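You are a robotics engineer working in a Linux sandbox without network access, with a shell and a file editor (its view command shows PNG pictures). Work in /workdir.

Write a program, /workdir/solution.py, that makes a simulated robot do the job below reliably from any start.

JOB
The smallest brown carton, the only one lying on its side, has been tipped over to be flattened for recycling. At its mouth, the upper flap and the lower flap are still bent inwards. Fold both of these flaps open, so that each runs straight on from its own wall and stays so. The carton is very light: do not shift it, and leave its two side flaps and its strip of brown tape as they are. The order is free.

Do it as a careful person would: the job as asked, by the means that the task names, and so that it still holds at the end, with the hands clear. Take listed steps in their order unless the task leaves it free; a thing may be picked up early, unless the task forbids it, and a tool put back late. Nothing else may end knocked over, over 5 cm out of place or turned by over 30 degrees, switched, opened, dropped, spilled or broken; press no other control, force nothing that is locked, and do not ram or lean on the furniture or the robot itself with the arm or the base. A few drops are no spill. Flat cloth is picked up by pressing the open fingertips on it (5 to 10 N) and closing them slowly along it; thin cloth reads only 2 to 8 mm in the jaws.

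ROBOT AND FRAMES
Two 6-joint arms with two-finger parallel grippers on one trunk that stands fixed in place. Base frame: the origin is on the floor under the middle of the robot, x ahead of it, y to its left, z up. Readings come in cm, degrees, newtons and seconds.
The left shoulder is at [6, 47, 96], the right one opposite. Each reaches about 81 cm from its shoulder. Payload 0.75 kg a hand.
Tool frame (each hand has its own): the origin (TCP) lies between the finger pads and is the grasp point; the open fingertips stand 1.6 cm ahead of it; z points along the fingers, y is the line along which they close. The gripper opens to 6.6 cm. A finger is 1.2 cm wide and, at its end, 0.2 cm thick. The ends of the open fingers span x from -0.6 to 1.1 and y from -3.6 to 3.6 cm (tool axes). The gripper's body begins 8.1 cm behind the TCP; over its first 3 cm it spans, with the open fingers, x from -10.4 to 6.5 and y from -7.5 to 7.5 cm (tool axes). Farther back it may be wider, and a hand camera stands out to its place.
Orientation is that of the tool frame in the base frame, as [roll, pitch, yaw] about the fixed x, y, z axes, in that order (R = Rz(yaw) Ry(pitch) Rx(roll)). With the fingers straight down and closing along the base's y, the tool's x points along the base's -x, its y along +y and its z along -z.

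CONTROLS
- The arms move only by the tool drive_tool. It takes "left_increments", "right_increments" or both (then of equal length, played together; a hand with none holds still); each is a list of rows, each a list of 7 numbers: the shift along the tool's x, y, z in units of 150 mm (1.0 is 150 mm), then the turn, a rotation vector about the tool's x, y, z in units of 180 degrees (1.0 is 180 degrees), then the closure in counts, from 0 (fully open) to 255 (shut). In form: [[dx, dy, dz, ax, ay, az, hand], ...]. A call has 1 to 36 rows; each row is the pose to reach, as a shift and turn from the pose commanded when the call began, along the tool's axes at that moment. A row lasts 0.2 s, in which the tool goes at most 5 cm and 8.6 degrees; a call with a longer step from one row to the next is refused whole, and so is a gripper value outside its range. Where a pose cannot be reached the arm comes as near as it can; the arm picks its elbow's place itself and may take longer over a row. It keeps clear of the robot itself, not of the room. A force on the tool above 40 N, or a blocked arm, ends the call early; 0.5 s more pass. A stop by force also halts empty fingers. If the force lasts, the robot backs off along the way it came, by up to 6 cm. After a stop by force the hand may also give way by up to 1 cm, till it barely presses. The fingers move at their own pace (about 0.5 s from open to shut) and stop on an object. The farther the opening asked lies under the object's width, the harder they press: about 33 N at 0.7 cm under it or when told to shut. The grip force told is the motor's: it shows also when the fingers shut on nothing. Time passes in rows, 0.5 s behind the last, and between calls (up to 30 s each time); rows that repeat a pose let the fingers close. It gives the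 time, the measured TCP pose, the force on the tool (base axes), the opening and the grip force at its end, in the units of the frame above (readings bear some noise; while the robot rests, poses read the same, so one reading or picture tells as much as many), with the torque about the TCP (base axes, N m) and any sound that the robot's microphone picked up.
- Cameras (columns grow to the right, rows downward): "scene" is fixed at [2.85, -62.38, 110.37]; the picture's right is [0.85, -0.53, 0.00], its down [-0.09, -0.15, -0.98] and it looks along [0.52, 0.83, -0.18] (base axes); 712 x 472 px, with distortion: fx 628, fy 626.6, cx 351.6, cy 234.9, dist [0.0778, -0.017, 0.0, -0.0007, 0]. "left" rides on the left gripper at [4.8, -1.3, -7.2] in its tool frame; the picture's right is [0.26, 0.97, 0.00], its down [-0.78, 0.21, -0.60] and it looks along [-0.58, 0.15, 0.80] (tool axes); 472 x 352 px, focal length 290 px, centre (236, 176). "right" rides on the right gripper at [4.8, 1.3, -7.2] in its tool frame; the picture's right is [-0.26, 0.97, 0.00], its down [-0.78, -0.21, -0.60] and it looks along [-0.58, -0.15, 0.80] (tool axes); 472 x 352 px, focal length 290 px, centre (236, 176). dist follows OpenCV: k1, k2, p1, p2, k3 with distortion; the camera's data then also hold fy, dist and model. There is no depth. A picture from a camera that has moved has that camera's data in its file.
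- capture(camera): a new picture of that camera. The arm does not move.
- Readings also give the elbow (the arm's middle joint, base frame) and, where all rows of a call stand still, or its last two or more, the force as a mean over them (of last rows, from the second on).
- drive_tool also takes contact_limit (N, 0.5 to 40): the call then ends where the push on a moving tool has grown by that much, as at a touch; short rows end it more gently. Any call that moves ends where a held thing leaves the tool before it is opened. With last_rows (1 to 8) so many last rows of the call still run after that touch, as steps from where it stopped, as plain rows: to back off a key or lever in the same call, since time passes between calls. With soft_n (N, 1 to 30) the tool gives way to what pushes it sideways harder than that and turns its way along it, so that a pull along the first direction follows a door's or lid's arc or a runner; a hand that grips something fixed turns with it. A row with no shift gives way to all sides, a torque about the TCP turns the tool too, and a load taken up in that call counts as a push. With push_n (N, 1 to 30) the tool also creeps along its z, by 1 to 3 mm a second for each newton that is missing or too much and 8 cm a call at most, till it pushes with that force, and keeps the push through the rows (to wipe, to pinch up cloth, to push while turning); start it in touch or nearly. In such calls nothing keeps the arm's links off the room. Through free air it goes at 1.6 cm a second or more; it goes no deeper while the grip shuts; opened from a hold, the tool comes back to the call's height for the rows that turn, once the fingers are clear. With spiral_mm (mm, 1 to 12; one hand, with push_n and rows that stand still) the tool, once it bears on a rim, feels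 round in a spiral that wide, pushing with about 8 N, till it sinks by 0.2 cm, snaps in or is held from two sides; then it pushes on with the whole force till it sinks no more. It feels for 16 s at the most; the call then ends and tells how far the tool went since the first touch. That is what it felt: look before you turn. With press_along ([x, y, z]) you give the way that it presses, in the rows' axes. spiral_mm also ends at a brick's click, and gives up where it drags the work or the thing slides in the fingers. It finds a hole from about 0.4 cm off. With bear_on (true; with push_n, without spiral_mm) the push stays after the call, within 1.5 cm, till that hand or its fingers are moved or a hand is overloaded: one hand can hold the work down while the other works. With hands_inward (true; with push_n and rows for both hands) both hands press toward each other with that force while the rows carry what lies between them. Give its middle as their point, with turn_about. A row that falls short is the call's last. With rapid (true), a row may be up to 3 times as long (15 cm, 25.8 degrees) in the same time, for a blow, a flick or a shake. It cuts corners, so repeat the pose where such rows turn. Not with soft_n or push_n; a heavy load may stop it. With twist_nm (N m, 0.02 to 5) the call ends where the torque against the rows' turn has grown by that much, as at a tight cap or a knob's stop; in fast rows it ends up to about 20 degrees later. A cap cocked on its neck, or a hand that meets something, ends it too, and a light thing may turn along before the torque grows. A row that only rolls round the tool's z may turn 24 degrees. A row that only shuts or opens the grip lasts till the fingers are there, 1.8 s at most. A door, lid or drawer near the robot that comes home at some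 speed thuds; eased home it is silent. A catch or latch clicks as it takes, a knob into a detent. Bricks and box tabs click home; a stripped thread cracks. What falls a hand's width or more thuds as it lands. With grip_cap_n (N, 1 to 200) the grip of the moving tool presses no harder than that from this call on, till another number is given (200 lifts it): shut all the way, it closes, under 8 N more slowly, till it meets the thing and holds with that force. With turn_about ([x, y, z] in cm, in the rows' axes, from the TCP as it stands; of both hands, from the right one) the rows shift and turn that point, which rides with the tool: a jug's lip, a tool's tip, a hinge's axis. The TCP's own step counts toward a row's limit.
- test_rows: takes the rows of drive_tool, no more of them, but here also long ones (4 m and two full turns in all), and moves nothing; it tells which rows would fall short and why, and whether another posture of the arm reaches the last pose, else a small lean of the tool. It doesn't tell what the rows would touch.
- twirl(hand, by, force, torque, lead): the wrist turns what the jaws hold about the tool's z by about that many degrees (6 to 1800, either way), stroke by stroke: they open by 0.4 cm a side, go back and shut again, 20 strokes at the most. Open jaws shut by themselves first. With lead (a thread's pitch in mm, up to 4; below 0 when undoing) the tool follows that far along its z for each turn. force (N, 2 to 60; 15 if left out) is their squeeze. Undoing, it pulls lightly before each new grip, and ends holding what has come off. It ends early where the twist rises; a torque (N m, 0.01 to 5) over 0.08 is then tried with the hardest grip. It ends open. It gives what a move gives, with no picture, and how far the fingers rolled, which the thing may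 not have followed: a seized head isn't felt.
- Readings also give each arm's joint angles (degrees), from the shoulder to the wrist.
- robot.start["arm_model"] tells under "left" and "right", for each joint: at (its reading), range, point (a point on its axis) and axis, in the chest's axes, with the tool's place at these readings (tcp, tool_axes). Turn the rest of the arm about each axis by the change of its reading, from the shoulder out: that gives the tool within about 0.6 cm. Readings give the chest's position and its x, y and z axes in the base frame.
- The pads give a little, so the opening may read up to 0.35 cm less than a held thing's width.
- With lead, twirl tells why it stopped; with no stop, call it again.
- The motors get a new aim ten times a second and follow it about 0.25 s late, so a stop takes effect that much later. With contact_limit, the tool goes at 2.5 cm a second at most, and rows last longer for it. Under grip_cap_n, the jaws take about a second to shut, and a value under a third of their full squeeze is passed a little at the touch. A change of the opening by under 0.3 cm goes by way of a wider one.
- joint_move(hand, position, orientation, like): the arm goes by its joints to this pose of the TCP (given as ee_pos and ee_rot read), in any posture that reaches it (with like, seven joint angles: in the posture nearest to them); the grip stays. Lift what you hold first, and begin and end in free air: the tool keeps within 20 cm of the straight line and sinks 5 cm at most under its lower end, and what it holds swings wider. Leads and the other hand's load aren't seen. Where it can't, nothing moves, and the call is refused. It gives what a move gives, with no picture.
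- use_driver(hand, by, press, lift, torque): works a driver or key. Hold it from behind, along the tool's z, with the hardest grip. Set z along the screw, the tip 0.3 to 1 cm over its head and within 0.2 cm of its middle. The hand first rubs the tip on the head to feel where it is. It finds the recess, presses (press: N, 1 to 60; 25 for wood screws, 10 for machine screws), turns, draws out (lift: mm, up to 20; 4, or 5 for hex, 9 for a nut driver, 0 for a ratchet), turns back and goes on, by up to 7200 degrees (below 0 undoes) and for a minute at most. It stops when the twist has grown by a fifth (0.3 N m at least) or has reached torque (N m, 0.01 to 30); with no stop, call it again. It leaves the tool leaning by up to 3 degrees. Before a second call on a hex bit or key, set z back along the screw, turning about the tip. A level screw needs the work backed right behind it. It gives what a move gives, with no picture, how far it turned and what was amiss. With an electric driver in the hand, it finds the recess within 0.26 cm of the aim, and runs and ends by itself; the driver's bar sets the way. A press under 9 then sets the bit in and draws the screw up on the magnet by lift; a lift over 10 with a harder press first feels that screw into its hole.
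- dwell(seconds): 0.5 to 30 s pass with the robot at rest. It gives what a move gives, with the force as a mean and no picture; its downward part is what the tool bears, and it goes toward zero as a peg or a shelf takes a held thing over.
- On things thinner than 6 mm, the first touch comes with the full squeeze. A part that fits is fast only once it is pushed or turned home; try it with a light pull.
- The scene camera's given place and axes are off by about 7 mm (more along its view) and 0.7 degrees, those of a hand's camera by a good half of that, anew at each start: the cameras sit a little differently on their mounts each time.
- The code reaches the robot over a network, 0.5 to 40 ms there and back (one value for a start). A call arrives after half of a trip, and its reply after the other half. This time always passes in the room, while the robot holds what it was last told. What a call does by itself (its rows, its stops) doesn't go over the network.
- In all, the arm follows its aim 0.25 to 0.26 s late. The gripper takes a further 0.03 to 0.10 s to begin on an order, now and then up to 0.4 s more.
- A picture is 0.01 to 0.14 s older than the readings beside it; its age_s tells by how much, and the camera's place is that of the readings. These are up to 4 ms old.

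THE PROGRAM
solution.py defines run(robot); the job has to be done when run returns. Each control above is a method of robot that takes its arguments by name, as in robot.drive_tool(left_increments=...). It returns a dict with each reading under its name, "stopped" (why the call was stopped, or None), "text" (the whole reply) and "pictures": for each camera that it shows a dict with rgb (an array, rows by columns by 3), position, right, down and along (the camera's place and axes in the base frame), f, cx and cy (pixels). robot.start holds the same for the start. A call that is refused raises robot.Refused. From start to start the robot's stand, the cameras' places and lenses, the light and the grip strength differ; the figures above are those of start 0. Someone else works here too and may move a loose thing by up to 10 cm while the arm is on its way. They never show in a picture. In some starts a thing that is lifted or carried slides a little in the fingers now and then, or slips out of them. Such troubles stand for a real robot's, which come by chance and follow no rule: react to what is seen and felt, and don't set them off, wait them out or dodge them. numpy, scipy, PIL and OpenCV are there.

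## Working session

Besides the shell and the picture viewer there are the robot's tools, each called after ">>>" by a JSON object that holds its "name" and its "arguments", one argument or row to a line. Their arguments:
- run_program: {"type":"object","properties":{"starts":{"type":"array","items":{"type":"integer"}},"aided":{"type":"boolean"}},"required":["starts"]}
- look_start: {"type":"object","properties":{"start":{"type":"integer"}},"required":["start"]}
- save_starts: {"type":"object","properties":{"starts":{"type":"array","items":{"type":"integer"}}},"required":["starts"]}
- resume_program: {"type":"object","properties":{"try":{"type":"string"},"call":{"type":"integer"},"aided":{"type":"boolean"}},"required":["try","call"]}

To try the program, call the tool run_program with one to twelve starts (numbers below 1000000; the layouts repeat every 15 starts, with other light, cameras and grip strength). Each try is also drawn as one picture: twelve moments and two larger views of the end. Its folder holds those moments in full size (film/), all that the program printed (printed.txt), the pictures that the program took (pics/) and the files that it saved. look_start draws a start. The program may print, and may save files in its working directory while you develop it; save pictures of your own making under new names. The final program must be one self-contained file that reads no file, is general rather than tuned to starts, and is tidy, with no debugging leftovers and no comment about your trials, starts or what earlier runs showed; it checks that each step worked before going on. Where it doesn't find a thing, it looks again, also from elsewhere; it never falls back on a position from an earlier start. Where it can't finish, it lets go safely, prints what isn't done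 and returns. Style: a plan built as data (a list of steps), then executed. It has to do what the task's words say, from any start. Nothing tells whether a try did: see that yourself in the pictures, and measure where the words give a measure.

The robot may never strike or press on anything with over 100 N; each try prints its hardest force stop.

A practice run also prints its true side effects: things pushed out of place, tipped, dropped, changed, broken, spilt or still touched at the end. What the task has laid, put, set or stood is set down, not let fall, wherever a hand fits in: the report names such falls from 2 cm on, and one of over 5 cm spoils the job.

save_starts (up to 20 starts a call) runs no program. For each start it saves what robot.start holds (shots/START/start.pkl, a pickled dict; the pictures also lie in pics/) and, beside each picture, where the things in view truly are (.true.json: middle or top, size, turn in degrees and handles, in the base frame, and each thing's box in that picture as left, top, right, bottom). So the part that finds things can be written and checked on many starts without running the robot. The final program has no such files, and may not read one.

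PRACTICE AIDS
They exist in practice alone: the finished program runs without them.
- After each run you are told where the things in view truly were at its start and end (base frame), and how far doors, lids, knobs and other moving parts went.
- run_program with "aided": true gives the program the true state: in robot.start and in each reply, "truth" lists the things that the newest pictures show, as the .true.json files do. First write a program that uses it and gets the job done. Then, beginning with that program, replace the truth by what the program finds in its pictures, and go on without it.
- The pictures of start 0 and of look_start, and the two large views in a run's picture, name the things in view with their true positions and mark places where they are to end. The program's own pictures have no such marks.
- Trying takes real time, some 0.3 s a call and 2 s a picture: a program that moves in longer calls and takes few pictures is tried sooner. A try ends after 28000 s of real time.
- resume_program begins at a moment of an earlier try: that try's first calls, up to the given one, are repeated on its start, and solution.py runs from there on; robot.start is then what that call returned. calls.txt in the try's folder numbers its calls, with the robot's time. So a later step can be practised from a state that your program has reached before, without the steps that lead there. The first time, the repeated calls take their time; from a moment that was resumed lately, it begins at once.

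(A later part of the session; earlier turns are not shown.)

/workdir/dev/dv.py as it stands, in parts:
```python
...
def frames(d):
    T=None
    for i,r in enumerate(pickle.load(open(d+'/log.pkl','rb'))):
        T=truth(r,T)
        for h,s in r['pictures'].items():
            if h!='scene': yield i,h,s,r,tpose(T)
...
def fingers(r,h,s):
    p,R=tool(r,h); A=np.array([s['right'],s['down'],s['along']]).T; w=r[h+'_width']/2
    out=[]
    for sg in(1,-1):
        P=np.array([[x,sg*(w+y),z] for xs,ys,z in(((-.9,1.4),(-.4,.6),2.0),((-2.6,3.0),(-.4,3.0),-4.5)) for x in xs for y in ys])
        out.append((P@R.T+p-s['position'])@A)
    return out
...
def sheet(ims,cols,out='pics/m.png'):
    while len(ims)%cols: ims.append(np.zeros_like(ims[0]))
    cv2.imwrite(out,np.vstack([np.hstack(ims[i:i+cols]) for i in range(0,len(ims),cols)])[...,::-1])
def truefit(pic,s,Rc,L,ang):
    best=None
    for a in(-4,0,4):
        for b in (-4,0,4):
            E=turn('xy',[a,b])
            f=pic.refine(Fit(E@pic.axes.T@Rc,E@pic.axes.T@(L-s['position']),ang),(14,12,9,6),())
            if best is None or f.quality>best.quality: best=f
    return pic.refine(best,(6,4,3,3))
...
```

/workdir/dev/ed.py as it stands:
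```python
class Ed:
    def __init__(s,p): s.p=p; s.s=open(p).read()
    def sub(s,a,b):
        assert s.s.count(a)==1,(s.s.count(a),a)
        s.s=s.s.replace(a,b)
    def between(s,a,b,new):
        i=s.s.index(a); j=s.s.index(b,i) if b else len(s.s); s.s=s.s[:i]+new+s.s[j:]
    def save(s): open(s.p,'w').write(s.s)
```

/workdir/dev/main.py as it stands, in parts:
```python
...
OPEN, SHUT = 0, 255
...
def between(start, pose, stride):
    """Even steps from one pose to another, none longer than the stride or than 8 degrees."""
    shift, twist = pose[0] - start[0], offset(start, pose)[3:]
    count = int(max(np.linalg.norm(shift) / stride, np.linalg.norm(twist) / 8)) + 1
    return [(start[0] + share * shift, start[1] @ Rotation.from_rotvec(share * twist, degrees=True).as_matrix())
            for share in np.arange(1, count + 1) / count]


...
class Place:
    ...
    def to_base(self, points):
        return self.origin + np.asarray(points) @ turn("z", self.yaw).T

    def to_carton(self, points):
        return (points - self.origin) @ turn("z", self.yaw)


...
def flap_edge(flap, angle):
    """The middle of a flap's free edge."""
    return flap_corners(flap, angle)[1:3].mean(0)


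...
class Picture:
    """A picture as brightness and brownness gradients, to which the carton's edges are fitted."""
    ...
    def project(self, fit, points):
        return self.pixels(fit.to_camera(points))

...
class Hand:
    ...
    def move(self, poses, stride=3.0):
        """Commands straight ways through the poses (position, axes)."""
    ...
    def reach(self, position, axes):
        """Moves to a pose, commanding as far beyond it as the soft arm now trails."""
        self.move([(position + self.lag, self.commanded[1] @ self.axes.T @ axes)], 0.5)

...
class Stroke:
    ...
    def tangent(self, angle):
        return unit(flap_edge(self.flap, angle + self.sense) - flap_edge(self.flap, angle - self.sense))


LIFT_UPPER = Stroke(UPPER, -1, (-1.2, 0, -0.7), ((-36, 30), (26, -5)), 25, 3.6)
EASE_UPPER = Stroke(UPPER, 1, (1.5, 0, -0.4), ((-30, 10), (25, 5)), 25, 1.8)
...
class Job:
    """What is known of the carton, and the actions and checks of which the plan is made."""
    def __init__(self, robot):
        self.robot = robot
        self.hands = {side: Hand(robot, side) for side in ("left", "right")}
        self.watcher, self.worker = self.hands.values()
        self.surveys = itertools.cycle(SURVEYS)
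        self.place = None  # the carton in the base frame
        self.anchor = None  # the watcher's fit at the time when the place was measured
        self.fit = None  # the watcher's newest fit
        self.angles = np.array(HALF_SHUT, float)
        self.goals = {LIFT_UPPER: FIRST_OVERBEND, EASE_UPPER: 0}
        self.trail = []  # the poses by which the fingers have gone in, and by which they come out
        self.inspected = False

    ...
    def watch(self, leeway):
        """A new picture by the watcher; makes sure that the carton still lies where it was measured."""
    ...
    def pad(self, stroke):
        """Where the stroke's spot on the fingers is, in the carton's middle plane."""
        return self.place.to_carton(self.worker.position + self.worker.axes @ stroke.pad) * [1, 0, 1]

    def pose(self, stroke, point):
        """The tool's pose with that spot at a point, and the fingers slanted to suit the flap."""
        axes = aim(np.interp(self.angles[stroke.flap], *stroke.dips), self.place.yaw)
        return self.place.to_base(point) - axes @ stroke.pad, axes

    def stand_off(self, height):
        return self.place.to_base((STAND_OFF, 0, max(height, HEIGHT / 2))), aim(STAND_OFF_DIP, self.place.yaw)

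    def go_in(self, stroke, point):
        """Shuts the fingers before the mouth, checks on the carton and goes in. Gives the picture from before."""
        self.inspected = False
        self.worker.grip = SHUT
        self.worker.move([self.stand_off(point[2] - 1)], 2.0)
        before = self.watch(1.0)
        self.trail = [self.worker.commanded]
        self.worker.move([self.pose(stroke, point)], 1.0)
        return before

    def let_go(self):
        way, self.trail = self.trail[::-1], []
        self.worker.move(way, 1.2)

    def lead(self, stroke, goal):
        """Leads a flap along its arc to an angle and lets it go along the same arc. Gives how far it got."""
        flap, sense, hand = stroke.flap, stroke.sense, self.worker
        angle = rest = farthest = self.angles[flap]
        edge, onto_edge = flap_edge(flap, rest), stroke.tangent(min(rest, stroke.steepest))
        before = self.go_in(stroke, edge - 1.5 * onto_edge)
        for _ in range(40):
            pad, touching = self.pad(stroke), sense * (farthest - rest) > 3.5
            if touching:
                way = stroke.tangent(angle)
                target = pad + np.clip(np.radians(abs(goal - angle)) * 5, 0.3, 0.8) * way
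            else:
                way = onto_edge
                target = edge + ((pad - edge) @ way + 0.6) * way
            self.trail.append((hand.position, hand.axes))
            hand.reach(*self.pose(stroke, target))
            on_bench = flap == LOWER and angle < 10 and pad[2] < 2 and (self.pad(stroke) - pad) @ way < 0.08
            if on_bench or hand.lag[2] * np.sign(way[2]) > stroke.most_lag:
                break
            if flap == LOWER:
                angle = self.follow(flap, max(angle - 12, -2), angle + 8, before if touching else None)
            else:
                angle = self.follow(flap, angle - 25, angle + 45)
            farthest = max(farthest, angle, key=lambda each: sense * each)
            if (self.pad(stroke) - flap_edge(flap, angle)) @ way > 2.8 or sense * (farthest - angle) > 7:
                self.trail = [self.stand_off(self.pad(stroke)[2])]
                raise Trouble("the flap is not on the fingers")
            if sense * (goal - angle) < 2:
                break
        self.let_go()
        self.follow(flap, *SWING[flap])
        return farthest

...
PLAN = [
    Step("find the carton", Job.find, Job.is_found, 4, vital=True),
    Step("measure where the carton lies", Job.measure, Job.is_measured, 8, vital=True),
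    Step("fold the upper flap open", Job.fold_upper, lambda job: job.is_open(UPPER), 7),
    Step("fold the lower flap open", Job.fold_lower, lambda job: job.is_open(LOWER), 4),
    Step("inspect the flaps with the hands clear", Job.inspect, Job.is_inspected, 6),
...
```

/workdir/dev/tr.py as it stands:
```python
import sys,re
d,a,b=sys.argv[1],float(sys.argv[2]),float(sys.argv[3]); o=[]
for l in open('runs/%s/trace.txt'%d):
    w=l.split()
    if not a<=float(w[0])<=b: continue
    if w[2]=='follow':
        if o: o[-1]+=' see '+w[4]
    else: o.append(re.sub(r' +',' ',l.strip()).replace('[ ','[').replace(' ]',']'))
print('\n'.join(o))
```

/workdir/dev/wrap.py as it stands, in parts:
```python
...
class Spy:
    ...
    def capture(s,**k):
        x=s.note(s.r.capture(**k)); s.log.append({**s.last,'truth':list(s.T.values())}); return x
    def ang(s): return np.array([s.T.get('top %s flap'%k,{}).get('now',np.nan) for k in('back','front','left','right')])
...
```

>>> {"name": "run_program", "arguments": {
  "starts": [1,5,0],
  "aided": true
}}

```text
start 1: the program ran to its end; ended at 109 s after 132 calls; force stops 0; side effects: none; picture: runs/013_start1/film.png
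truly, at the start (base frame, cm): small carton top front flap middle [45.8, -4.6, 74.5], turned to 43.2 degrees (shut 90.0, open 0.0); small carton top back flap middle [46.3, -4.7, 89.1], turned to 56.5 degrees (shut 90.0, open 0.0); small carton top right flap middle [44.5, -12.7, 82.0], turned to -19.6 degrees (shut 90.0, open 0.0); small carton end panel middle [54.5, -4.8, 92.0], turned to 0.0 degrees (shut 0.0, open 88.0); small carton tape middle [55.7, -4.8, 92.6], turned -91.0 degrees; small carton top left flap middle [44.7, 3.0, 82.0], turned to -12.7 degrees (shut 90.0, open 0.0); small carton tape length middle [59.1, -4.9, 92.2], turned to 23.3 degrees (shut 0.0, open 165.0); small carton side panel middle [54.4, -11.7, 82.1], turned to -0.0 degrees (shut 0.0, open 88.0); small carton far side panel middle [54.7, 2.1, 82.1], turned to -0.0 degrees (shut 0.0, open 88.0); small carton middle [54.6, -4.8, 72.2], turned -91.0 degrees; small carton bottom front flap middle [60.9, -4.9, 75.6], turned to 90.2 degrees (shut 90.0, open 0.0)
truly, at the end (base frame, cm): small carton top front flap middle [46.7, -4.5, 72.5], turned to 6.7 degrees (shut 90.0, open 0.0); small carton top back flap middle [46.7, -4.5, 91.4], turned to 8.7 degrees (shut 90.0, open 0.0); small carton top right flap middle [46.2, -12.6, 82.0], turned to -19.6 degrees (shut 90.0, open 0.0); small carton top left flap middle [46.7, 3.1, 82.0], turned to -12.7 degrees (shut 90.0, open 0.0); small carton side panel middle [56.1, -11.8, 82.1], turned to 0.0 degrees (shut 0.0, open 88.0); small carton end panel middle [56.4, -4.9, 92.0], turned to 0.0 degrees (shut 0.0, open 88.0); small carton tape middle [57.6, -5.0, 92.6], turned -92.0 degrees; small carton far side panel middle [56.7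, 2.0, 82.1], turned to -0.0 degrees (shut 0.0, open 88.0); small carton tape length middle [60.9, -5.1, 92.2], turned to 23.1 degrees (shut 0.0, open 165.0); small carton bottom back flap middle [62.7, -5.2, 88.6], turned to 89.8 degrees (shut 90.0, open 0.0); small carton bottom right flap middle [62.9, -8.7, 82.1], turned to 90.0 degrees (shut 90.0, open 0.0); small carton middle [56.4, -4.9, 72.2], turned -92.0 degrees; small carton bottom left flap middle [63.2, -1.7, 82.1], turned to 90.0 degrees (shut 90.0, open 0.0); small carton bottom front flap middle [62.7, -5.2, 75.6], turned to 90.2 degrees (shut 90.0, open 0.0)
truly, parts that move: small carton top front flap turns from 90 (shut) to 0 (open) degrees: 43.2 at the start, -0 to 43.2 on the way, 6.7 at the end; small carton top back flap turns from 90 (shut) to 0 (open) degrees: 56.5 at the start, -33.3 to 56.5 on the way, 8.7 at the end; small carton top right flap turns from 90 (shut) to 0 (open) degrees: -19.6 at the start, -19.6 to -19.6 on the way, -19.6 at the end; small carton end panel turns from 0 (shut) to 88 (open) degrees: 0 at the start, 0 to 0 on the way, 0 at the end; small carton top left flap turns from 90 (shut) to 0 (open) degrees: -12.7 at the start, -12.7 to -12.7 on the way, -12.7 at the end; small carton tape length turns from 0 (shut) to 165 (open) degrees: 23.3 at the start, 23.1 to 23.3 on the way, 23.1 at the end; small carton side panel turns from 0 (shut) to 88 (open) degrees: -0 at the start, -0 to -0 on the way, 0 at the end; small carton far side panel turns from 0 (shut) to 88 (open) degrees: -0 at the start, -0 to -0 on the way, -0 at the end
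measure t 15.6 [ 0.09 -0.49 -0.65] -2.0
fold_upper t 48.6 seen [26. 40.] true [ 26.1  43.1 -12.7 -19.6] shift [1.2 0.1 0. ] tip 1.2
fold_upper t 49.6 seen [26. 40.] true [ 26.1  43.1 -12.7 -19.6] shift [1.2 0.1 0. ] tip 1.2
Could not fold the upper flap open: the carton is no longer seen where it was measured.
measure t 56.6 [ 0.13 -0.29 -0.41] -2.0
fold_upper t 86.7 seen [ 5. 41.] true [  8.1  43.1 -12.7 -19.6] shift [1.7 0.1 0. ] tip 1.7
fold_lower t 102.0 seen [5. 4.] true [  8.7   6.7 -12.7 -19.6] shift [1.8 0.  0. ] tip 1.8
inspect t 108.9 seen [5. 6.] true [  8.7   6.7 -12.7 -19.6] shift [1.8 0.  0. ] tip 1.8
Done: the upper flap is 5 and the lower flap 6 degrees off straight.

start 5: the program ran to its end; ended at 184 s after 219 calls; force stops 0; side effects: none; picture: runs/013_start5/film.png
truly, at the start (base frame, cm): small carton top front flap middle [45.8, 0.3, 74.5], turned to 43.2 degrees (shut 90.0, open 0.0); small carton top back flap middle [46.3, 0.3, 89.1], turned to 56.5 degrees (shut 90.0, open 0.0); small carton top right flap middle [44.5, -7.7, 82.0], turned to -19.6 degrees (shut 90.0, open 0.0); small carton end panel middle [54.5, 0.2, 92.0], turned to 0.0 degrees (shut 0.0, open 88.0); small carton tape middle [55.7, 0.2, 92.6], turned -91.0 degrees; small carton top left flap middle [44.7, 8.0, 82.0], turned to -12.7 degrees (shut 90.0, open 0.0); small carton side panel middle [54.4, -6.7, 82.1], turned to -0.0 degrees (shut 0.0, open 88.0); small carton tape length middle [59.1, 0.1, 92.2], turned to 23.3 degrees (shut 0.0, open 165.0); small carton far side panel middle [54.7, 7.1, 82.1], turned to -0.0 degrees (shut 0.0, open 88.0); small carton middle [54.6, 0.2, 72.2], turned -91.0 degrees; small carton bottom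 front flap middle [60.9, 0.1, 75.6], turned to 90.2 degrees (shut 90.0, open 0.0)
truly, at the end (base frame, cm): small carton top front flap middle [49.0, 0.1, 72.5], turned to 6.7 degrees (shut 90.0, open 0.0); small carton top back flap middle [48.9, 0.1, 92.0], turned to -1.3 degrees (shut 90.0, open 0.0); small carton top right flap middle [49.0, -8.0, 82.0], turned to -19.6 degrees (shut 90.0, open 0.0); small carton top left flap middle [48.5, 7.7, 82.0], turned to -12.7 degrees (shut 90.0, open 0.0); small carton side panel middle [58.9, -6.5, 82.1], turned to 0.0 degrees (shut 0.0, open 88.0); small carton end panel middle [58.6, 0.4, 92.0], turned to 0.0 degrees (shut 0.0, open 88.0); small carton far side panel middle [58.5, 7.3, 82.1], turned to -0.0 degrees (shut 0.0, open 88.0); small carton tape middle [59.9, 0.4, 92.6], turned -88.0 degrees; small carton tape length middle [63.2, 0.5, 92.2], turned to 22.9 degrees (shut 0.0, open 165.0); small carton bottom back flap middle [65.0, 0.6, 88.6], turned to 89.8 degrees (shut 90.0, open 0.0); small carton middle [58.7, 0.4, 72.2], turned -88.0 degrees; small carton bottom left flap middle [65.2, 4.1, 82.1], turned to 90.0 degrees (shut 90.0, open 0.0); small carton bottom front flap middle [65.0, 0.6, 75.6], turned to 90.2 degrees (shut 90.0, open 0.0)
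truly, parts that move: small carton top front flap turns from 90 (shut) to 0 (open) degrees: 43.2 at the start, 0.2 to 43.2 on the way, 6.7 at the end; small carton top back flap turns from 90 (shut) to 0 (open) degrees: 56.5 at the start, -44.7 to 56.5 on the way, -1.3 at the end; small carton top right flap turns from 90 (shut) to 0 (open) degrees: -19.6 at the start, -19.6 to -19.6 on the way, -19.6 at the end; small carton end panel turns from 0 (shut) to 88 (open) degrees: 0 at the start, 0 to 0 on the way, 0 at the end; small carton top left flap turns from 90 (shut) to 0 (open) degrees: -12.7 at the start, -12.7 to -12.7 on the way, -12.7 at the end; small carton side panel turns from 0 (shut) to 88 (open) degrees: -0 at the start, -0 to -0 on the way, 0 at the end; small carton tape length turns from 0 (shut) to 165 (open) degrees: 23.3 at the start, 22.9 to 23.3 on the way, 22.9 at the end; small carton far side panel turns from 0 (shut) to 88 (open) degrees: -0 at the start, -0 to -0 on the way, -0 at the end
measure t 15.9 [ 0.16  0.13 -0.85] -0.8
fold_upper t 50.1 seen [31. 41.] true [ 30.8  43.1 -12.7 -19.6] shift [ 1.  -0.1  0. ] tip 1.0
fold_upper t 81.3 seen [37. 41.] true [ 38.4  43.  -12.7 -19.6] shift [ 1.4 -0.3  0. ] tip 1.4
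fold_upper t 82.1 seen [37. 41.] true [ 38.4  43.  -12.7 -19.6] shift [ 1.4 -0.3  0. ] tip 1.4
Could not fold the upper flap open: the carton is no longer seen where it was measured.
measure t 89.4 [ 0.05 -0.03 -0.7 ] 1.4
fold_upper t 125.0 seen [-18.  40.] true [-15.7  42.9 -12.7 -19.6] shift [ 1.6 -0.3  0. ] tip 1.6
fold_upper t 129.5 seen [-34.  40.] true [-32.5  42.9 -12.7 -19.6] shift [ 3.3 -0.2  0.1] tip 3.3
Could not fold the upper flap open: the flap is not on the fingers.
fold_upper t 132.0 seen [-34.  40.] true [-15.9  42.9 -12.7 -19.6] shift [ 3.2 -0.2  0. ] tip 3.2
Could not fold the upper flap open: the carton is no longer seen where it was measured.
measure t 139.1 [ 0.27 -0.21 -1.12] -0.0
fold_upper t 146.9 seen [-18.  39.] true [ -1.9  42.9 -12.7 -19.6] shift [7.1 0.  1.7] tip 7.3
Could not fold the upper flap open: the carton is no longer seen where it was measured.
measure t 156.0 [-0.14  0.13 -0.79] 1.7
fold_lower t 176.5 seen [-4.  4.] true [ -1.3   6.7 -12.7 -19.6] shift [ 4.1 -0.1  0. ] tip 4.1
inspect t 183.5 seen [-3.  5.] true [ -1.3   6.7 -12.7 -19.6] shift [ 4.1 -0.1  0. ] tip 4.1
Done: the upper flap is -3 and the lower flap 5 degrees off straight.

start 0: the program ran to its end; ended at 88 s after 110 calls; force stops 0; side effects: none; picture: runs/013_start0/film.png
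truly, at the start (base frame, cm): small carton top front flap middle [50.8, -4.7, 74.5], turned to 43.2 degrees (shut 90.0, open 0.0); small carton top back flap middle [51.3, -4.7, 89.1], turned to 56.5 degrees (shut 90.0, open 0.0); small carton top left flap middle [49.7, 3.0, 82.0], turned to -12.7 degrees (shut 90.0, open 0.0); small carton end panel middle [59.5, -4.8, 92.0], turned to 0.0 degrees (shut 0.0, open 88.0); small carton tape middle [60.7, -4.8, 92.6], turned -91.0 degrees; small carton far side panel middle [59.7, 2.1, 82.1], turned to -0.0 degrees (shut 0.0, open 88.0); small carton top right flap middle [49.5, -12.7, 82.0], turned to -19.6 degrees (shut 90.0, open 0.0); small carton tape length middle [64.1, -4.9, 92.2], turned to 23.3 degrees (shut 0.0, open 165.0); small carton side panel middle [59.4, -11.7, 82.1], turned to -0.0 degrees (shut 0.0, open 88.0); small carton bottom left flap middle [66.3, -1.4, 82.1], turned to 90.0 degrees (shut 90.0, open 0.0); small carton middle [59.6, -4.8, 72.2], turned -91.0 degrees; small carton bottom front flap middle [65.9, -4.9, 75.6], turned to 90.2 degrees (shut 90.0, open 0.0)
truly, at the end (base frame, cm): small carton top front flap middle [50.0, -4.8, 72.5], turned to 6.7 degrees (shut 90.0, open 0.0); small carton top back flap middle [49.9, -4.8, 92.0], turned to -0.5 degrees (shut 90.0, open 0.0); small carton top right flap middle [49.7, -12.8, 82.0], turned to -19.6 degrees (shut 90.0, open 0.0); small carton top left flap middle [49.7, 2.9, 82.0], turned to -12.7 degrees (shut 90.0, open 0.0); small carton side panel middle [59.5, -11.8, 82.1], turned to 0.0 degrees (shut 0.0, open 88.0); small carton end panel middle [59.6, -4.9, 92.0], turned to 0.0 degrees (shut 0.0, open 88.0); small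 carton tape middle [60.8, -4.9, 92.6], turned -90.0 degrees; small carton far side panel middle [59.7, 2.0, 82.1], turned to -0.0 degrees (shut 0.0, open 88.0); small carton tape length middle [64.2, -4.9, 92.2], turned to 23.1 degrees (shut 0.0, open 165.0); small carton bottom back flap middle [65.9, -5.0, 88.6], turned to 89.8 degrees (shut 90.0, open 0.0); small carton middle [59.7, -4.9, 72.2], turned -91.0 degrees; small carton bottom left flap middle [66.3, -1.5, 82.1], turned to 90.0 degrees (shut 90.0, open 0.0); small carton bottom front flap middle [66.0, -5.0, 75.6], turned to 90.2 degrees (shut 90.0, open 0.0)
truly, parts that move: small carton top front flap turns from 90 (shut) to 0 (open) degrees: 43.2 at the start, 0.2 to 43.2 on the way, 6.7 at the end; small carton top back flap turns from 90 (shut) to 0 (open) degrees: 56.5 at the start, -27.7 to 56.5 on the way, -0.5 at the end; small carton top left flap turns from 90 (shut) to 0 (open) degrees: -12.7 at the start, -12.7 to -12.7 on the way, -12.7 at the end; small carton end panel turns from 0 (shut) to 88 (open) degrees: 0 at the start, 0 to 0 on the way, 0 at the end; small carton far side panel turns from 0 (shut) to 88 (open) degrees: -0 at the start, -0 to -0 on the way, -0 at the end; small carton top right flap turns from 90 (shut) to 0 (open) degrees: -19.6 at the start, -19.6 to -19.6 on the way, -19.6 at the end; small carton tape length turns from 0 (shut) to 165 (open) degrees: 23.3 at the start, 23.1 to 23.3 on the way, 23.1 at the end; small carton side panel turns from 0 (shut) to 88 (open) degrees: -0 at the start, -0 to -0 on the way, 0 at the end
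measure t 15.3 [-0.27  0.69  0.14] 0.3
fold_upper t 45.9 seen [ 9. 40.] true [  7.5  43.1 -12.7 -19.6] shift [ 0.1 -0.1  0. ] tip 0.6
fold_upper t 64.7 seen [-2. 40.] true [ -1.5  43.1 -12.7 -19.6] shift [ 0.1 -0.1  0. ] tip 0.2
fold_lower t 81.0 seen [-2.  4.] true [ -0.5   6.7 -12.7 -19.6] shift [ 0.1 -0.1  0. ] tip 0.1
inspect t 87.8 seen [-1.  5.] true [ -0.5   6.7 -12.7 -19.6] shift [ 0.1 -0.1  0. ] tip 0.1
Done: the upper flap is -1 and the lower flap 5 degrees off straight.
```

```bash
cd /workdir; python3 dev/tr.py 013_start5 31 51; python3 dev/tr.py 013_start0 35 46; cat > dev/crop.py <<'E'
from dv import *
d=sys.argv[1]; F={f[0]:f for f in frames('runs/'+d)}; ims=[]; c=None
for k in map(int,sys.argv[3:]):
    i,h,s,r,(Rc,L,ang)=F[k]
    if c is None:
        pic=Picture(s,fingers(r,h,s)); f=truefit(pic,s,Rc,L,ang)
        c=pic.project(f,np.array([[-6,0,float(sys.argv[2])]]))[0]
    im=cv2.getRectSubPix(s['rgb'],(140,120),(float(c[0]),float(c[1])))
    im=np.clip((im/255.)**.7*255,0,255).astype(np.uint8)
    im=np.ascontiguousarray(cv2.resize(im,None,fx=3,fy=3,interpolation=cv2.INTER_CUBIC)[::-1,::-1])
    cv2.putText(im,'%d %.0f %.0f'%(k,*ang[:2]),(5,20),0,.6,(255,255,0),2); ims.append(im)
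sheet(ims,3)
E
python3 dev/crop.py 013_start5 19 14 18 21 23 25 26
```

```text
31.1 11 r [-3.6 0.2 13.5] lag [-0.3 0.3 2.] [56.4 43.2] [0. 0. 0.1] see 56
32.1 12 r [-3.8 0.2 14.] lag [-0.3 0.3 1.9] [51.4 43.2] [0.4 0. 0.3] see 50
33.1 13 r [-4.4 0.3 14.5] lag [-0.3 0.1 1.9] [44.6 43.2] [0.4 0.2 0.3] see 43
34.1 14 r [-5.1 0.2 15.2] lag [-0.2 0.2 1.9] [36.5 43.2] [0.3 0. 0.2] see 36
35.1 15 r [-5.4 0.3 15.9] lag [-0.3 0.2 1.8] [30.3 43.2] [0.4 0.1 0.2] see 29
36.0 16 r [-5.9 0.2 16.7] lag [-0.2 0.2 1.7] [22. 43.2] [0.4 0. 0.2] see 21
37.0 17 r [-6.3 0.2 17.5] lag [-0.2 0.2 1.6] [14.2 43.2] [0.3 0. 0.2] see 14
38.0 18 r [-6.6 0.2 18.3] lag [-0.2 0.2 1.7] [6.8 43.2] [0.1 0.1 0.1] see 6
39.0 19 r [-6.8 0.3 19.] lag [-0.2 0.1 1.7] [0.7 43.2] [0.1 0.1 0.1] see 0
40.0 20 r [-6.9 0.3 19.9] lag [-0.1 -0. 1.6] [-6.7 43.2] [0.1 0.1 0.1] see -7
41.0 21 r [-7.1 0.3 20.6] lag [0.1 -0.1 1.8] [-10.8 43.2] [0.1 0. 0.] see -11
42.0 22 r [-7. 0.2 21.2] lag [0.1 -0.1 1.8] [-16.6 43.2] [0.1 0. 0.1] see -17
42.8 23 r [-7. 0.2 21.3] lag [0.2 0. 2.] [-16.8 43.2] [0.1 0. 0.1] see -17
43.5 24 r [-7. 0.2 21.6] lag [0.2 -0. 2.] [-18.9 43.2] [0.1 0.1 0.1] see -20
50.1 25 r [-12. -0.1 9.7] lag [-0.2 0.4 1.4] [30.8 43.1] [1. -0.1 0.] see 31
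50.1 26 fold_upper t 50.1 seen [31. 41.] true [30.8 43.1 -12.7 -19.6] shift [1. -0.1 0.] tip 1.0
50.1 26 r [-12. -0.1 9.7] lag [-0.2 0.4 1.4] [30.8 43.1] [1. -0.1 0.]
35.3 16 r [-6.3 0.8 18.4] lag [-0.2 0.1 1.6] [3.6 43.2] [0.3 -0.2 0.2] see 3
36.3 17 r [-6.5 0.9 19.2] lag [-0.1 -0. 1.6] [-4.2 43.2] [0.2 -0.2 0.1] see -5
37.2 18 r [-6.7 0.9 19.8] lag [0.1 0. 1.8] [-8.8 43.2] [0.1 -0.2 0.1] see -9
38.2 19 r [-6.6 0.8 20.5] lag [0.1 0.1 1.9] [-13.9 43.2] [0.1 -0.2 0.1] see -14
39.1 20 r [-6.6 0.8 20.9] lag [0.2 0.1 2.] [-17.3 43.2] [0.1 -0.2 0.1] see -18
40.0 21 r [-6.6 0.8 21.2] lag [0.2 0.1 2.1] [-19.3 43.2] [0.1 -0.2 0.] see -19
45.9 22 r [-11.7 0.5 10.8] lag [-0.2 0.3 1.3] [7.5 43.1] [0.1 -0.1 0.] see 9
45.9 23 fold_upper t 45.9 seen [9. 40.] true [7.5 43.1 -12.7 -19.6] shift [0.1 -0.1 0.] tip 0.6
45.9 23 r [-11.7 0.5 10.8] lag [-0.2 0.3 1.3] [7.5 43.1] [0.1 -0.1 0.]
```

View /workdir/pics/m.png

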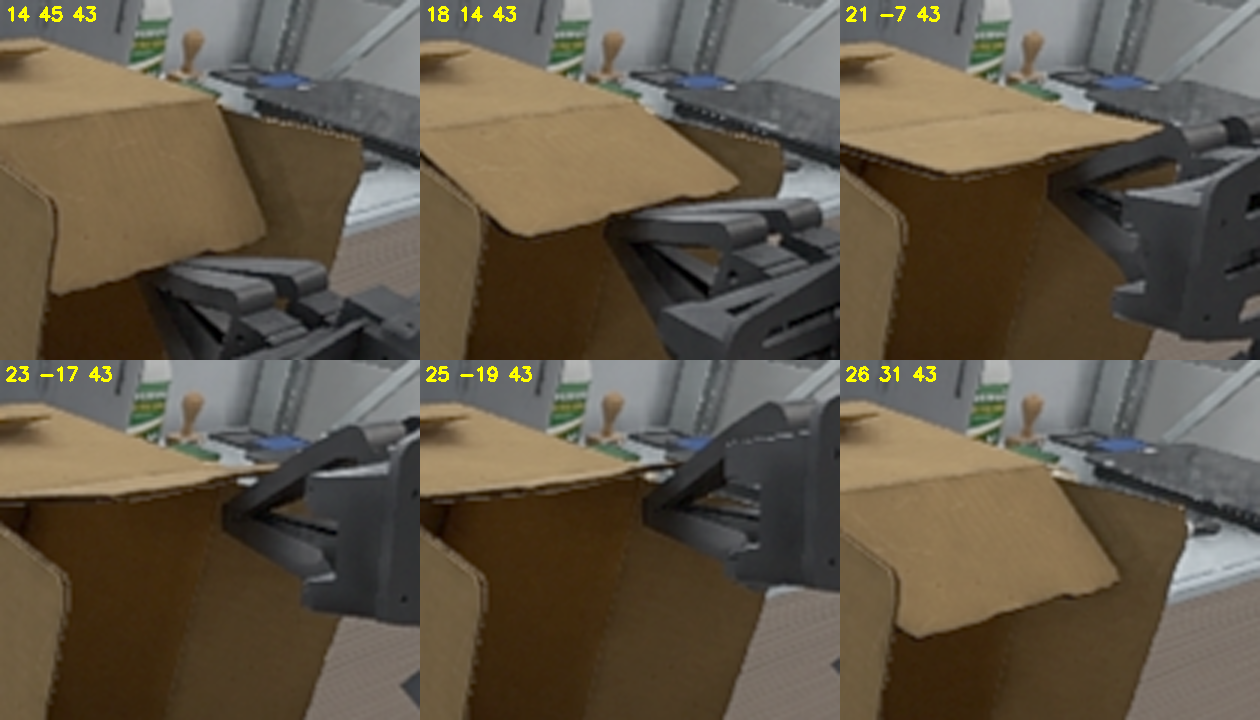

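```bash
cd /workdir; cat > dev/inj.py <<'E'
def inject(spy,hook):
    def let_go(self):
        way, self.trail = self.trail[::-1], []
        for i,p in enumerate(way):
            self.worker.move([p],1.2); spy.capture(camera='left')
    Job.let_go=let_go
    PLAN[2:]=[replace(PLAN[2],tries=1)]
E
cat dev/main.py dev/wrap.py dev/inj.py > solution.py
```

```text
(no output)
```

>>> {"name": "run_program", "arguments": {
  "starts": [5],
  "aided": true
}}

```text
start 5: the program ran to its end; ended at 62 s after 102 calls; force stops 0; side effects: none; picture: runs/014_start5/film.png
truly, at the start (base frame, cm): small carton top front flap middle [45.8, 0.3, 74.5], turned to 43.2 degrees (shut 90.0, open 0.0); small carton top back flap middle [46.3, 0.3, 89.1], turned to 56.5 degrees (shut 90.0, open 0.0); small carton top right flap middle [44.5, -7.7, 82.0], turned to -19.6 degrees (shut 90.0, open 0.0); small carton end panel middle [54.5, 0.2, 92.0], turned to 0.0 degrees (shut 0.0, open 88.0); small carton tape middle [55.7, 0.2, 92.6], turned -91.0 degrees; small carton top left flap middle [44.7, 8.0, 82.0], turned to -12.7 degrees (shut 90.0, open 0.0); small carton side panel middle [54.4, -6.7, 82.1], turned to -0.0 degrees (shut 0.0, open 88.0); small carton tape length middle [59.1, 0.1, 92.2], turned to 23.3 degrees (shut 0.0, open 165.0); small carton far side panel middle [54.7, 7.1, 82.1], turned to -0.0 degrees (shut 0.0, open 88.0); small carton middle [54.6, 0.2, 72.2], turned -91.0 degrees; small carton bottom front flap middle [60.9, 0.1, 75.6], turned to 90.2 degrees (shut 90.0, open 0.0)
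truly, at the end (base frame, cm): small carton top front flap middle [46.4, 0.4, 74.5], turned to 43.1 degrees (shut 90.0, open 0.0); small carton top back flap middle [45.4, 0.4, 91.4], turned to 9.3 degrees (shut 90.0, open 0.0); small carton top right flap middle [45.2, -7.7, 82.0], turned to -19.6 degrees (shut 90.0, open 0.0); small carton top left flap middle [45.2, 8.0, 82.0], turned to -12.7 degrees (shut 90.0, open 0.0); small carton side panel middle [55.0, -6.7, 82.1], turned to -0.0 degrees (shut 0.0, open 88.0); small carton far side panel middle [55.2, 7.1, 82.1], turned to -0.0 degrees (shut 0.0, open 88.0); small carton middle [55.2, 0.2, 72.2], turned -91.0 degrees; small carton end panel middle [55.1, 0.2, 92.0], turned to 0.0 degrees (shut 0.0, open 88.0); small carton tape middle [56.3, 0.2, 92.6], turned -91.0 degrees; small carton bottom right flap middle [61.8, -3.3, 82.1], turned to 90.0 degrees (shut 90.0, open 0.0); small carton tape length middle [62.0, 0.2, 82.1], turned to 0.0 degrees (shut 0.0, open 165.0); small carton tape length middle [62.0, 0.2, 79.2], turned to -0.0 degrees (shut 0.0, open 165.0); small carton bottom front flap middle [61.5, 0.2, 75.6], turned to 90.2 degrees (shut 90.0, open 0.0); small carton bottom left flap middle [61.9, 3.7, 82.1], turned to 90.0 degrees (shut 90.0, open 0.0); small carton tape length middle [59.7, 0.2, 92.2], turned to 23.2 degrees (shut 0.0, open 165.0); small carton bottom back flap middle [61.5, 0.2, 88.6], turned to 89.7 degrees (shut 90.0, open 0.0)
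truly, parts that move: small carton top front flap turns from 90 (shut) to 0 (open) degrees: 43.2 at the start, 43.1 to 43.2 on the way, 43.1 at the end; small carton top back flap turns from 90 (shut) to 0 (open) degrees: 56.5 at the start, -20.4 to 56.5 on the way, 9.3 at the end; small carton top right flap turns from 90 (shut) to 0 (open) degrees: -19.6 at the start, -19.6 to -19.6 on the way, -19.6 at the end; small carton end panel turns from 0 (shut) to 88 (open) degrees: 0 at the start, 0 to 0 on the way, 0 at the end; small carton top left flap turns from 90 (shut) to 0 (open) degrees: -12.7 at the start, -12.7 to -12.7 on the way, -12.7 at the end; small carton side panel turns from 0 (shut) to 88 (open) degrees: -0 at the start, -0 to -0 on the way, -0 at the end; small carton tape length turns from 0 (shut) to 165 (open) degrees: 23.3 at the start, 23.2 to 23.3 on the way, 23.2 at the end; small carton far side panel turns from 0 (shut) to 88 (open) degrees: -0 at the start, -0 to -0 on the way, -0 at the end
measure t 16.0 [ 0.16  0.15 -0.85] -0.7
fold_upper t 62.5 seen [10. 41.] true [  9.3  43.1 -12.7 -19.6] shift [0.6 0.  0. ] tip 0.7
Not done: fold the upper flap open.
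```

```bash
cd /workdir; python3 dev/tr.py 014_start5 41 70
```

```text
41.8 21 r [-6.9 0.4 20.6] lag [-0. -0.1 1.7] [-11.8 43.2] [0.1 0.1 0.1] see -11
42.8 22 r [-7. 0.1 21.1] lag [0.1 -0. 1.9] [-16. 43.2] [0. 0. 0.1] see -15
43.6 23 r [-7. 0.2 21.3] lag [0.1 0. 2.1] [-17. 43.2] [0.1 0. 0.1] see -17
44.4 24 r [-6.9 0.2 21.6] lag [0.2 0. 2.1] [-19.4 43.2] [0.1 0.1 0.1] see -20
45.4 25 r [-6.8 0.3 21.7] lag [-0.2 -0.1 -0.5] [-20.4 43.1] [0.1 0.1 0.1]
46.1 26 r [-6.8 0.3 21.7] lag [-0.2 -0.2 -0.6] [-20.4 43.1] [0.1 0.1 0.1]
46.9 27 r [-6.9 0.5 21.] lag [-0.2 -0.2 -0.6] [-14.6 43.1] [0.3 0.2 0.2]
47.6 28 r [-7. 0.4 20.2] lag [-0.2 -0.2 -0.7] [-7.2 43.1] [0.6 0.2 0.1]
48.4 29 r [-7. 0.4 19.7] lag [-0.2 -0.2 -0.6] [-3. 43.1] [0.7 0.1 0.1]
49.1 30 r [-7. 0.3 18.8] lag [-0.1 -0.2 -0.5] [2.8 43.1] [0.6 0. 0.1]
49.9 31 r [-6.9 0.5 17.9] lag [0.1 -0.2 -0.3] [9.3 43.1] [0.6 0. 0.]
50.6 32 r [-6.5 0.3 17.2] lag [0.1 -0. -0.3] [9.3 43.1] [0.6 0. 0.]
51.4 33 r [-6. 0.3 16.4] lag [0. -0. -0.4] [9.3 43.1] [0.6 0. 0.]
52.1 34 r [-5.5 0.2 15.9] lag [0. -0. -0.4] [9.3 43.1] [0.6 0. 0.]
52.9 35 r [-5. 0.3 15.2] lag [0. -0.1 -0.4] [9.3 43.1] [0.6 0. 0.]
53.6 36 r [-4.4 0.2 14.6] lag [0. 0. -0.4] [9.3 43.1] [0.6 0. 0.]
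54.4 37 r [-4. 0.4 14.1] lag [0. -0.1 -0.4] [9.3 43.1] [0.6 0. 0.]
55.1 38 r [-3.8 0.3 13.6] lag [-0. -0.1 -0.5] [9.3 43.1] [0.6 0. 0.]
55.8 39 r [-3.5 0.5 13.2] lag [0. -0.1 -0.5] [9.3 43.1] [0.6 0. 0.]
56.6 40 r [-3.1 0.4 12.6] lag [-0. -0.1 -0.4] [9.3 43.1] [0.6 0. 0.]
57.3 41 r [-3.2 0.3 11.9] lag [-0.1 -0.2 -0.6] [9.3 43.1] [0.6 0. 0.]
58.1 42 r [-3.2 0.2 11.5] lag [-0.1 -0.2 -0.5] [9.3 43.1] [0.6 0. 0.]
58.8 43 r [-3.2 0.2 11.5] lag [-0.1 -0.2 -0.5] [9.3 43.1] [0.6 0. 0.]
59.6 44 r [-2.9 0.3 11.7] lag [0. -0.2 -0.3] [9.3 43.1] [0.6 0. 0.]
60.3 45 r [-2.9 0.4 11.7] lag [-0. -0.2 -0.4] [9.3 43.1] [0.6 0. 0.]
62.5 46 r [-11.6 0.1 9.6] lag [-0.2 0.2 1.5] [9.3 43.1] [0.6 0. 0.] see 10
62.5 48 fold_upper t 62.5 seen [10. 41.] true [9.3 43.1 -12.7 -19.6] shift [0.6 0. 0.] tip 0.7
```

```bash
cd /workdir; python3 - <<'E'
import sys; sys.path.insert(0,'dev')
from ed import Ed
e=Ed('dev/main.py')
e.sub("self.trail = []  # the poses by which the fingers have gone in, and by which they come out","self.way_out = []  # the poses that take the fingers off the carton")
e.sub("(-1.2, 0, -0.7)","(-1.5, 0, -1.3)")
e.between("    def go_in(self","    def lead(",'''    def go_in(self, stroke, point):
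        """Shuts the fingers before the mouth, checks on the carton and goes in. Gives the picture from before."""
        self.inspected = False
        self.worker.grip = SHUT
        from_above = stroke.tangent(0)[2] < 0
        self.worker.move([self.stand_off(point[2] + (5 if from_above else -1.5))], 2.0)
        before = self.watch(1.0)
        self.way_out = [self.worker.commanded]
        self.worker.move([self.pose(stroke, point)], 1.0)
        return before

    def back_along_arc(self, stroke):
        """The way off a flap. It gives room to the edge as that springs back, which else shoves the carton."""
        angle = self.angles[stroke.flap]
        arc = np.array([flap_edge(stroke.flap, angle - stroke.sense * back) for back in range(0, 50, 7)])
        arc -= arc[0].copy()
        arc[:, 0] = np.minimum.accumulate(arc[:, 0]) - 0.4
        points = self.place.to_carton(self.worker.position) + arc
        return [(self.place.to_base(point), self.worker.axes) for point in points] + [self.stand_off(points[-1, 2])]

    def let_go(self):
        way, self.way_out = self.way_out, []
        self.worker.move(way, 1.2)

''')
e.sub("            self.trail.append((hand.position, hand.axes))\n","")
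e.sub("            hand.reach(*self.pose(stroke, target))\n","            hand.reach(*self.pose(stroke, target))\n            self.way_out = self.back_along_arc(stroke)\n")
e.sub("self.trail = [self.stand_off(self.pad(stroke)[2])]","self.way_out = [self.stand_off(self.place.to_carton(hand.position)[2])]")
e.save()
E
cat dev/main.py dev/wrap.py > solution.py; python3 -c "import solution"
```

```text
(no output)
```

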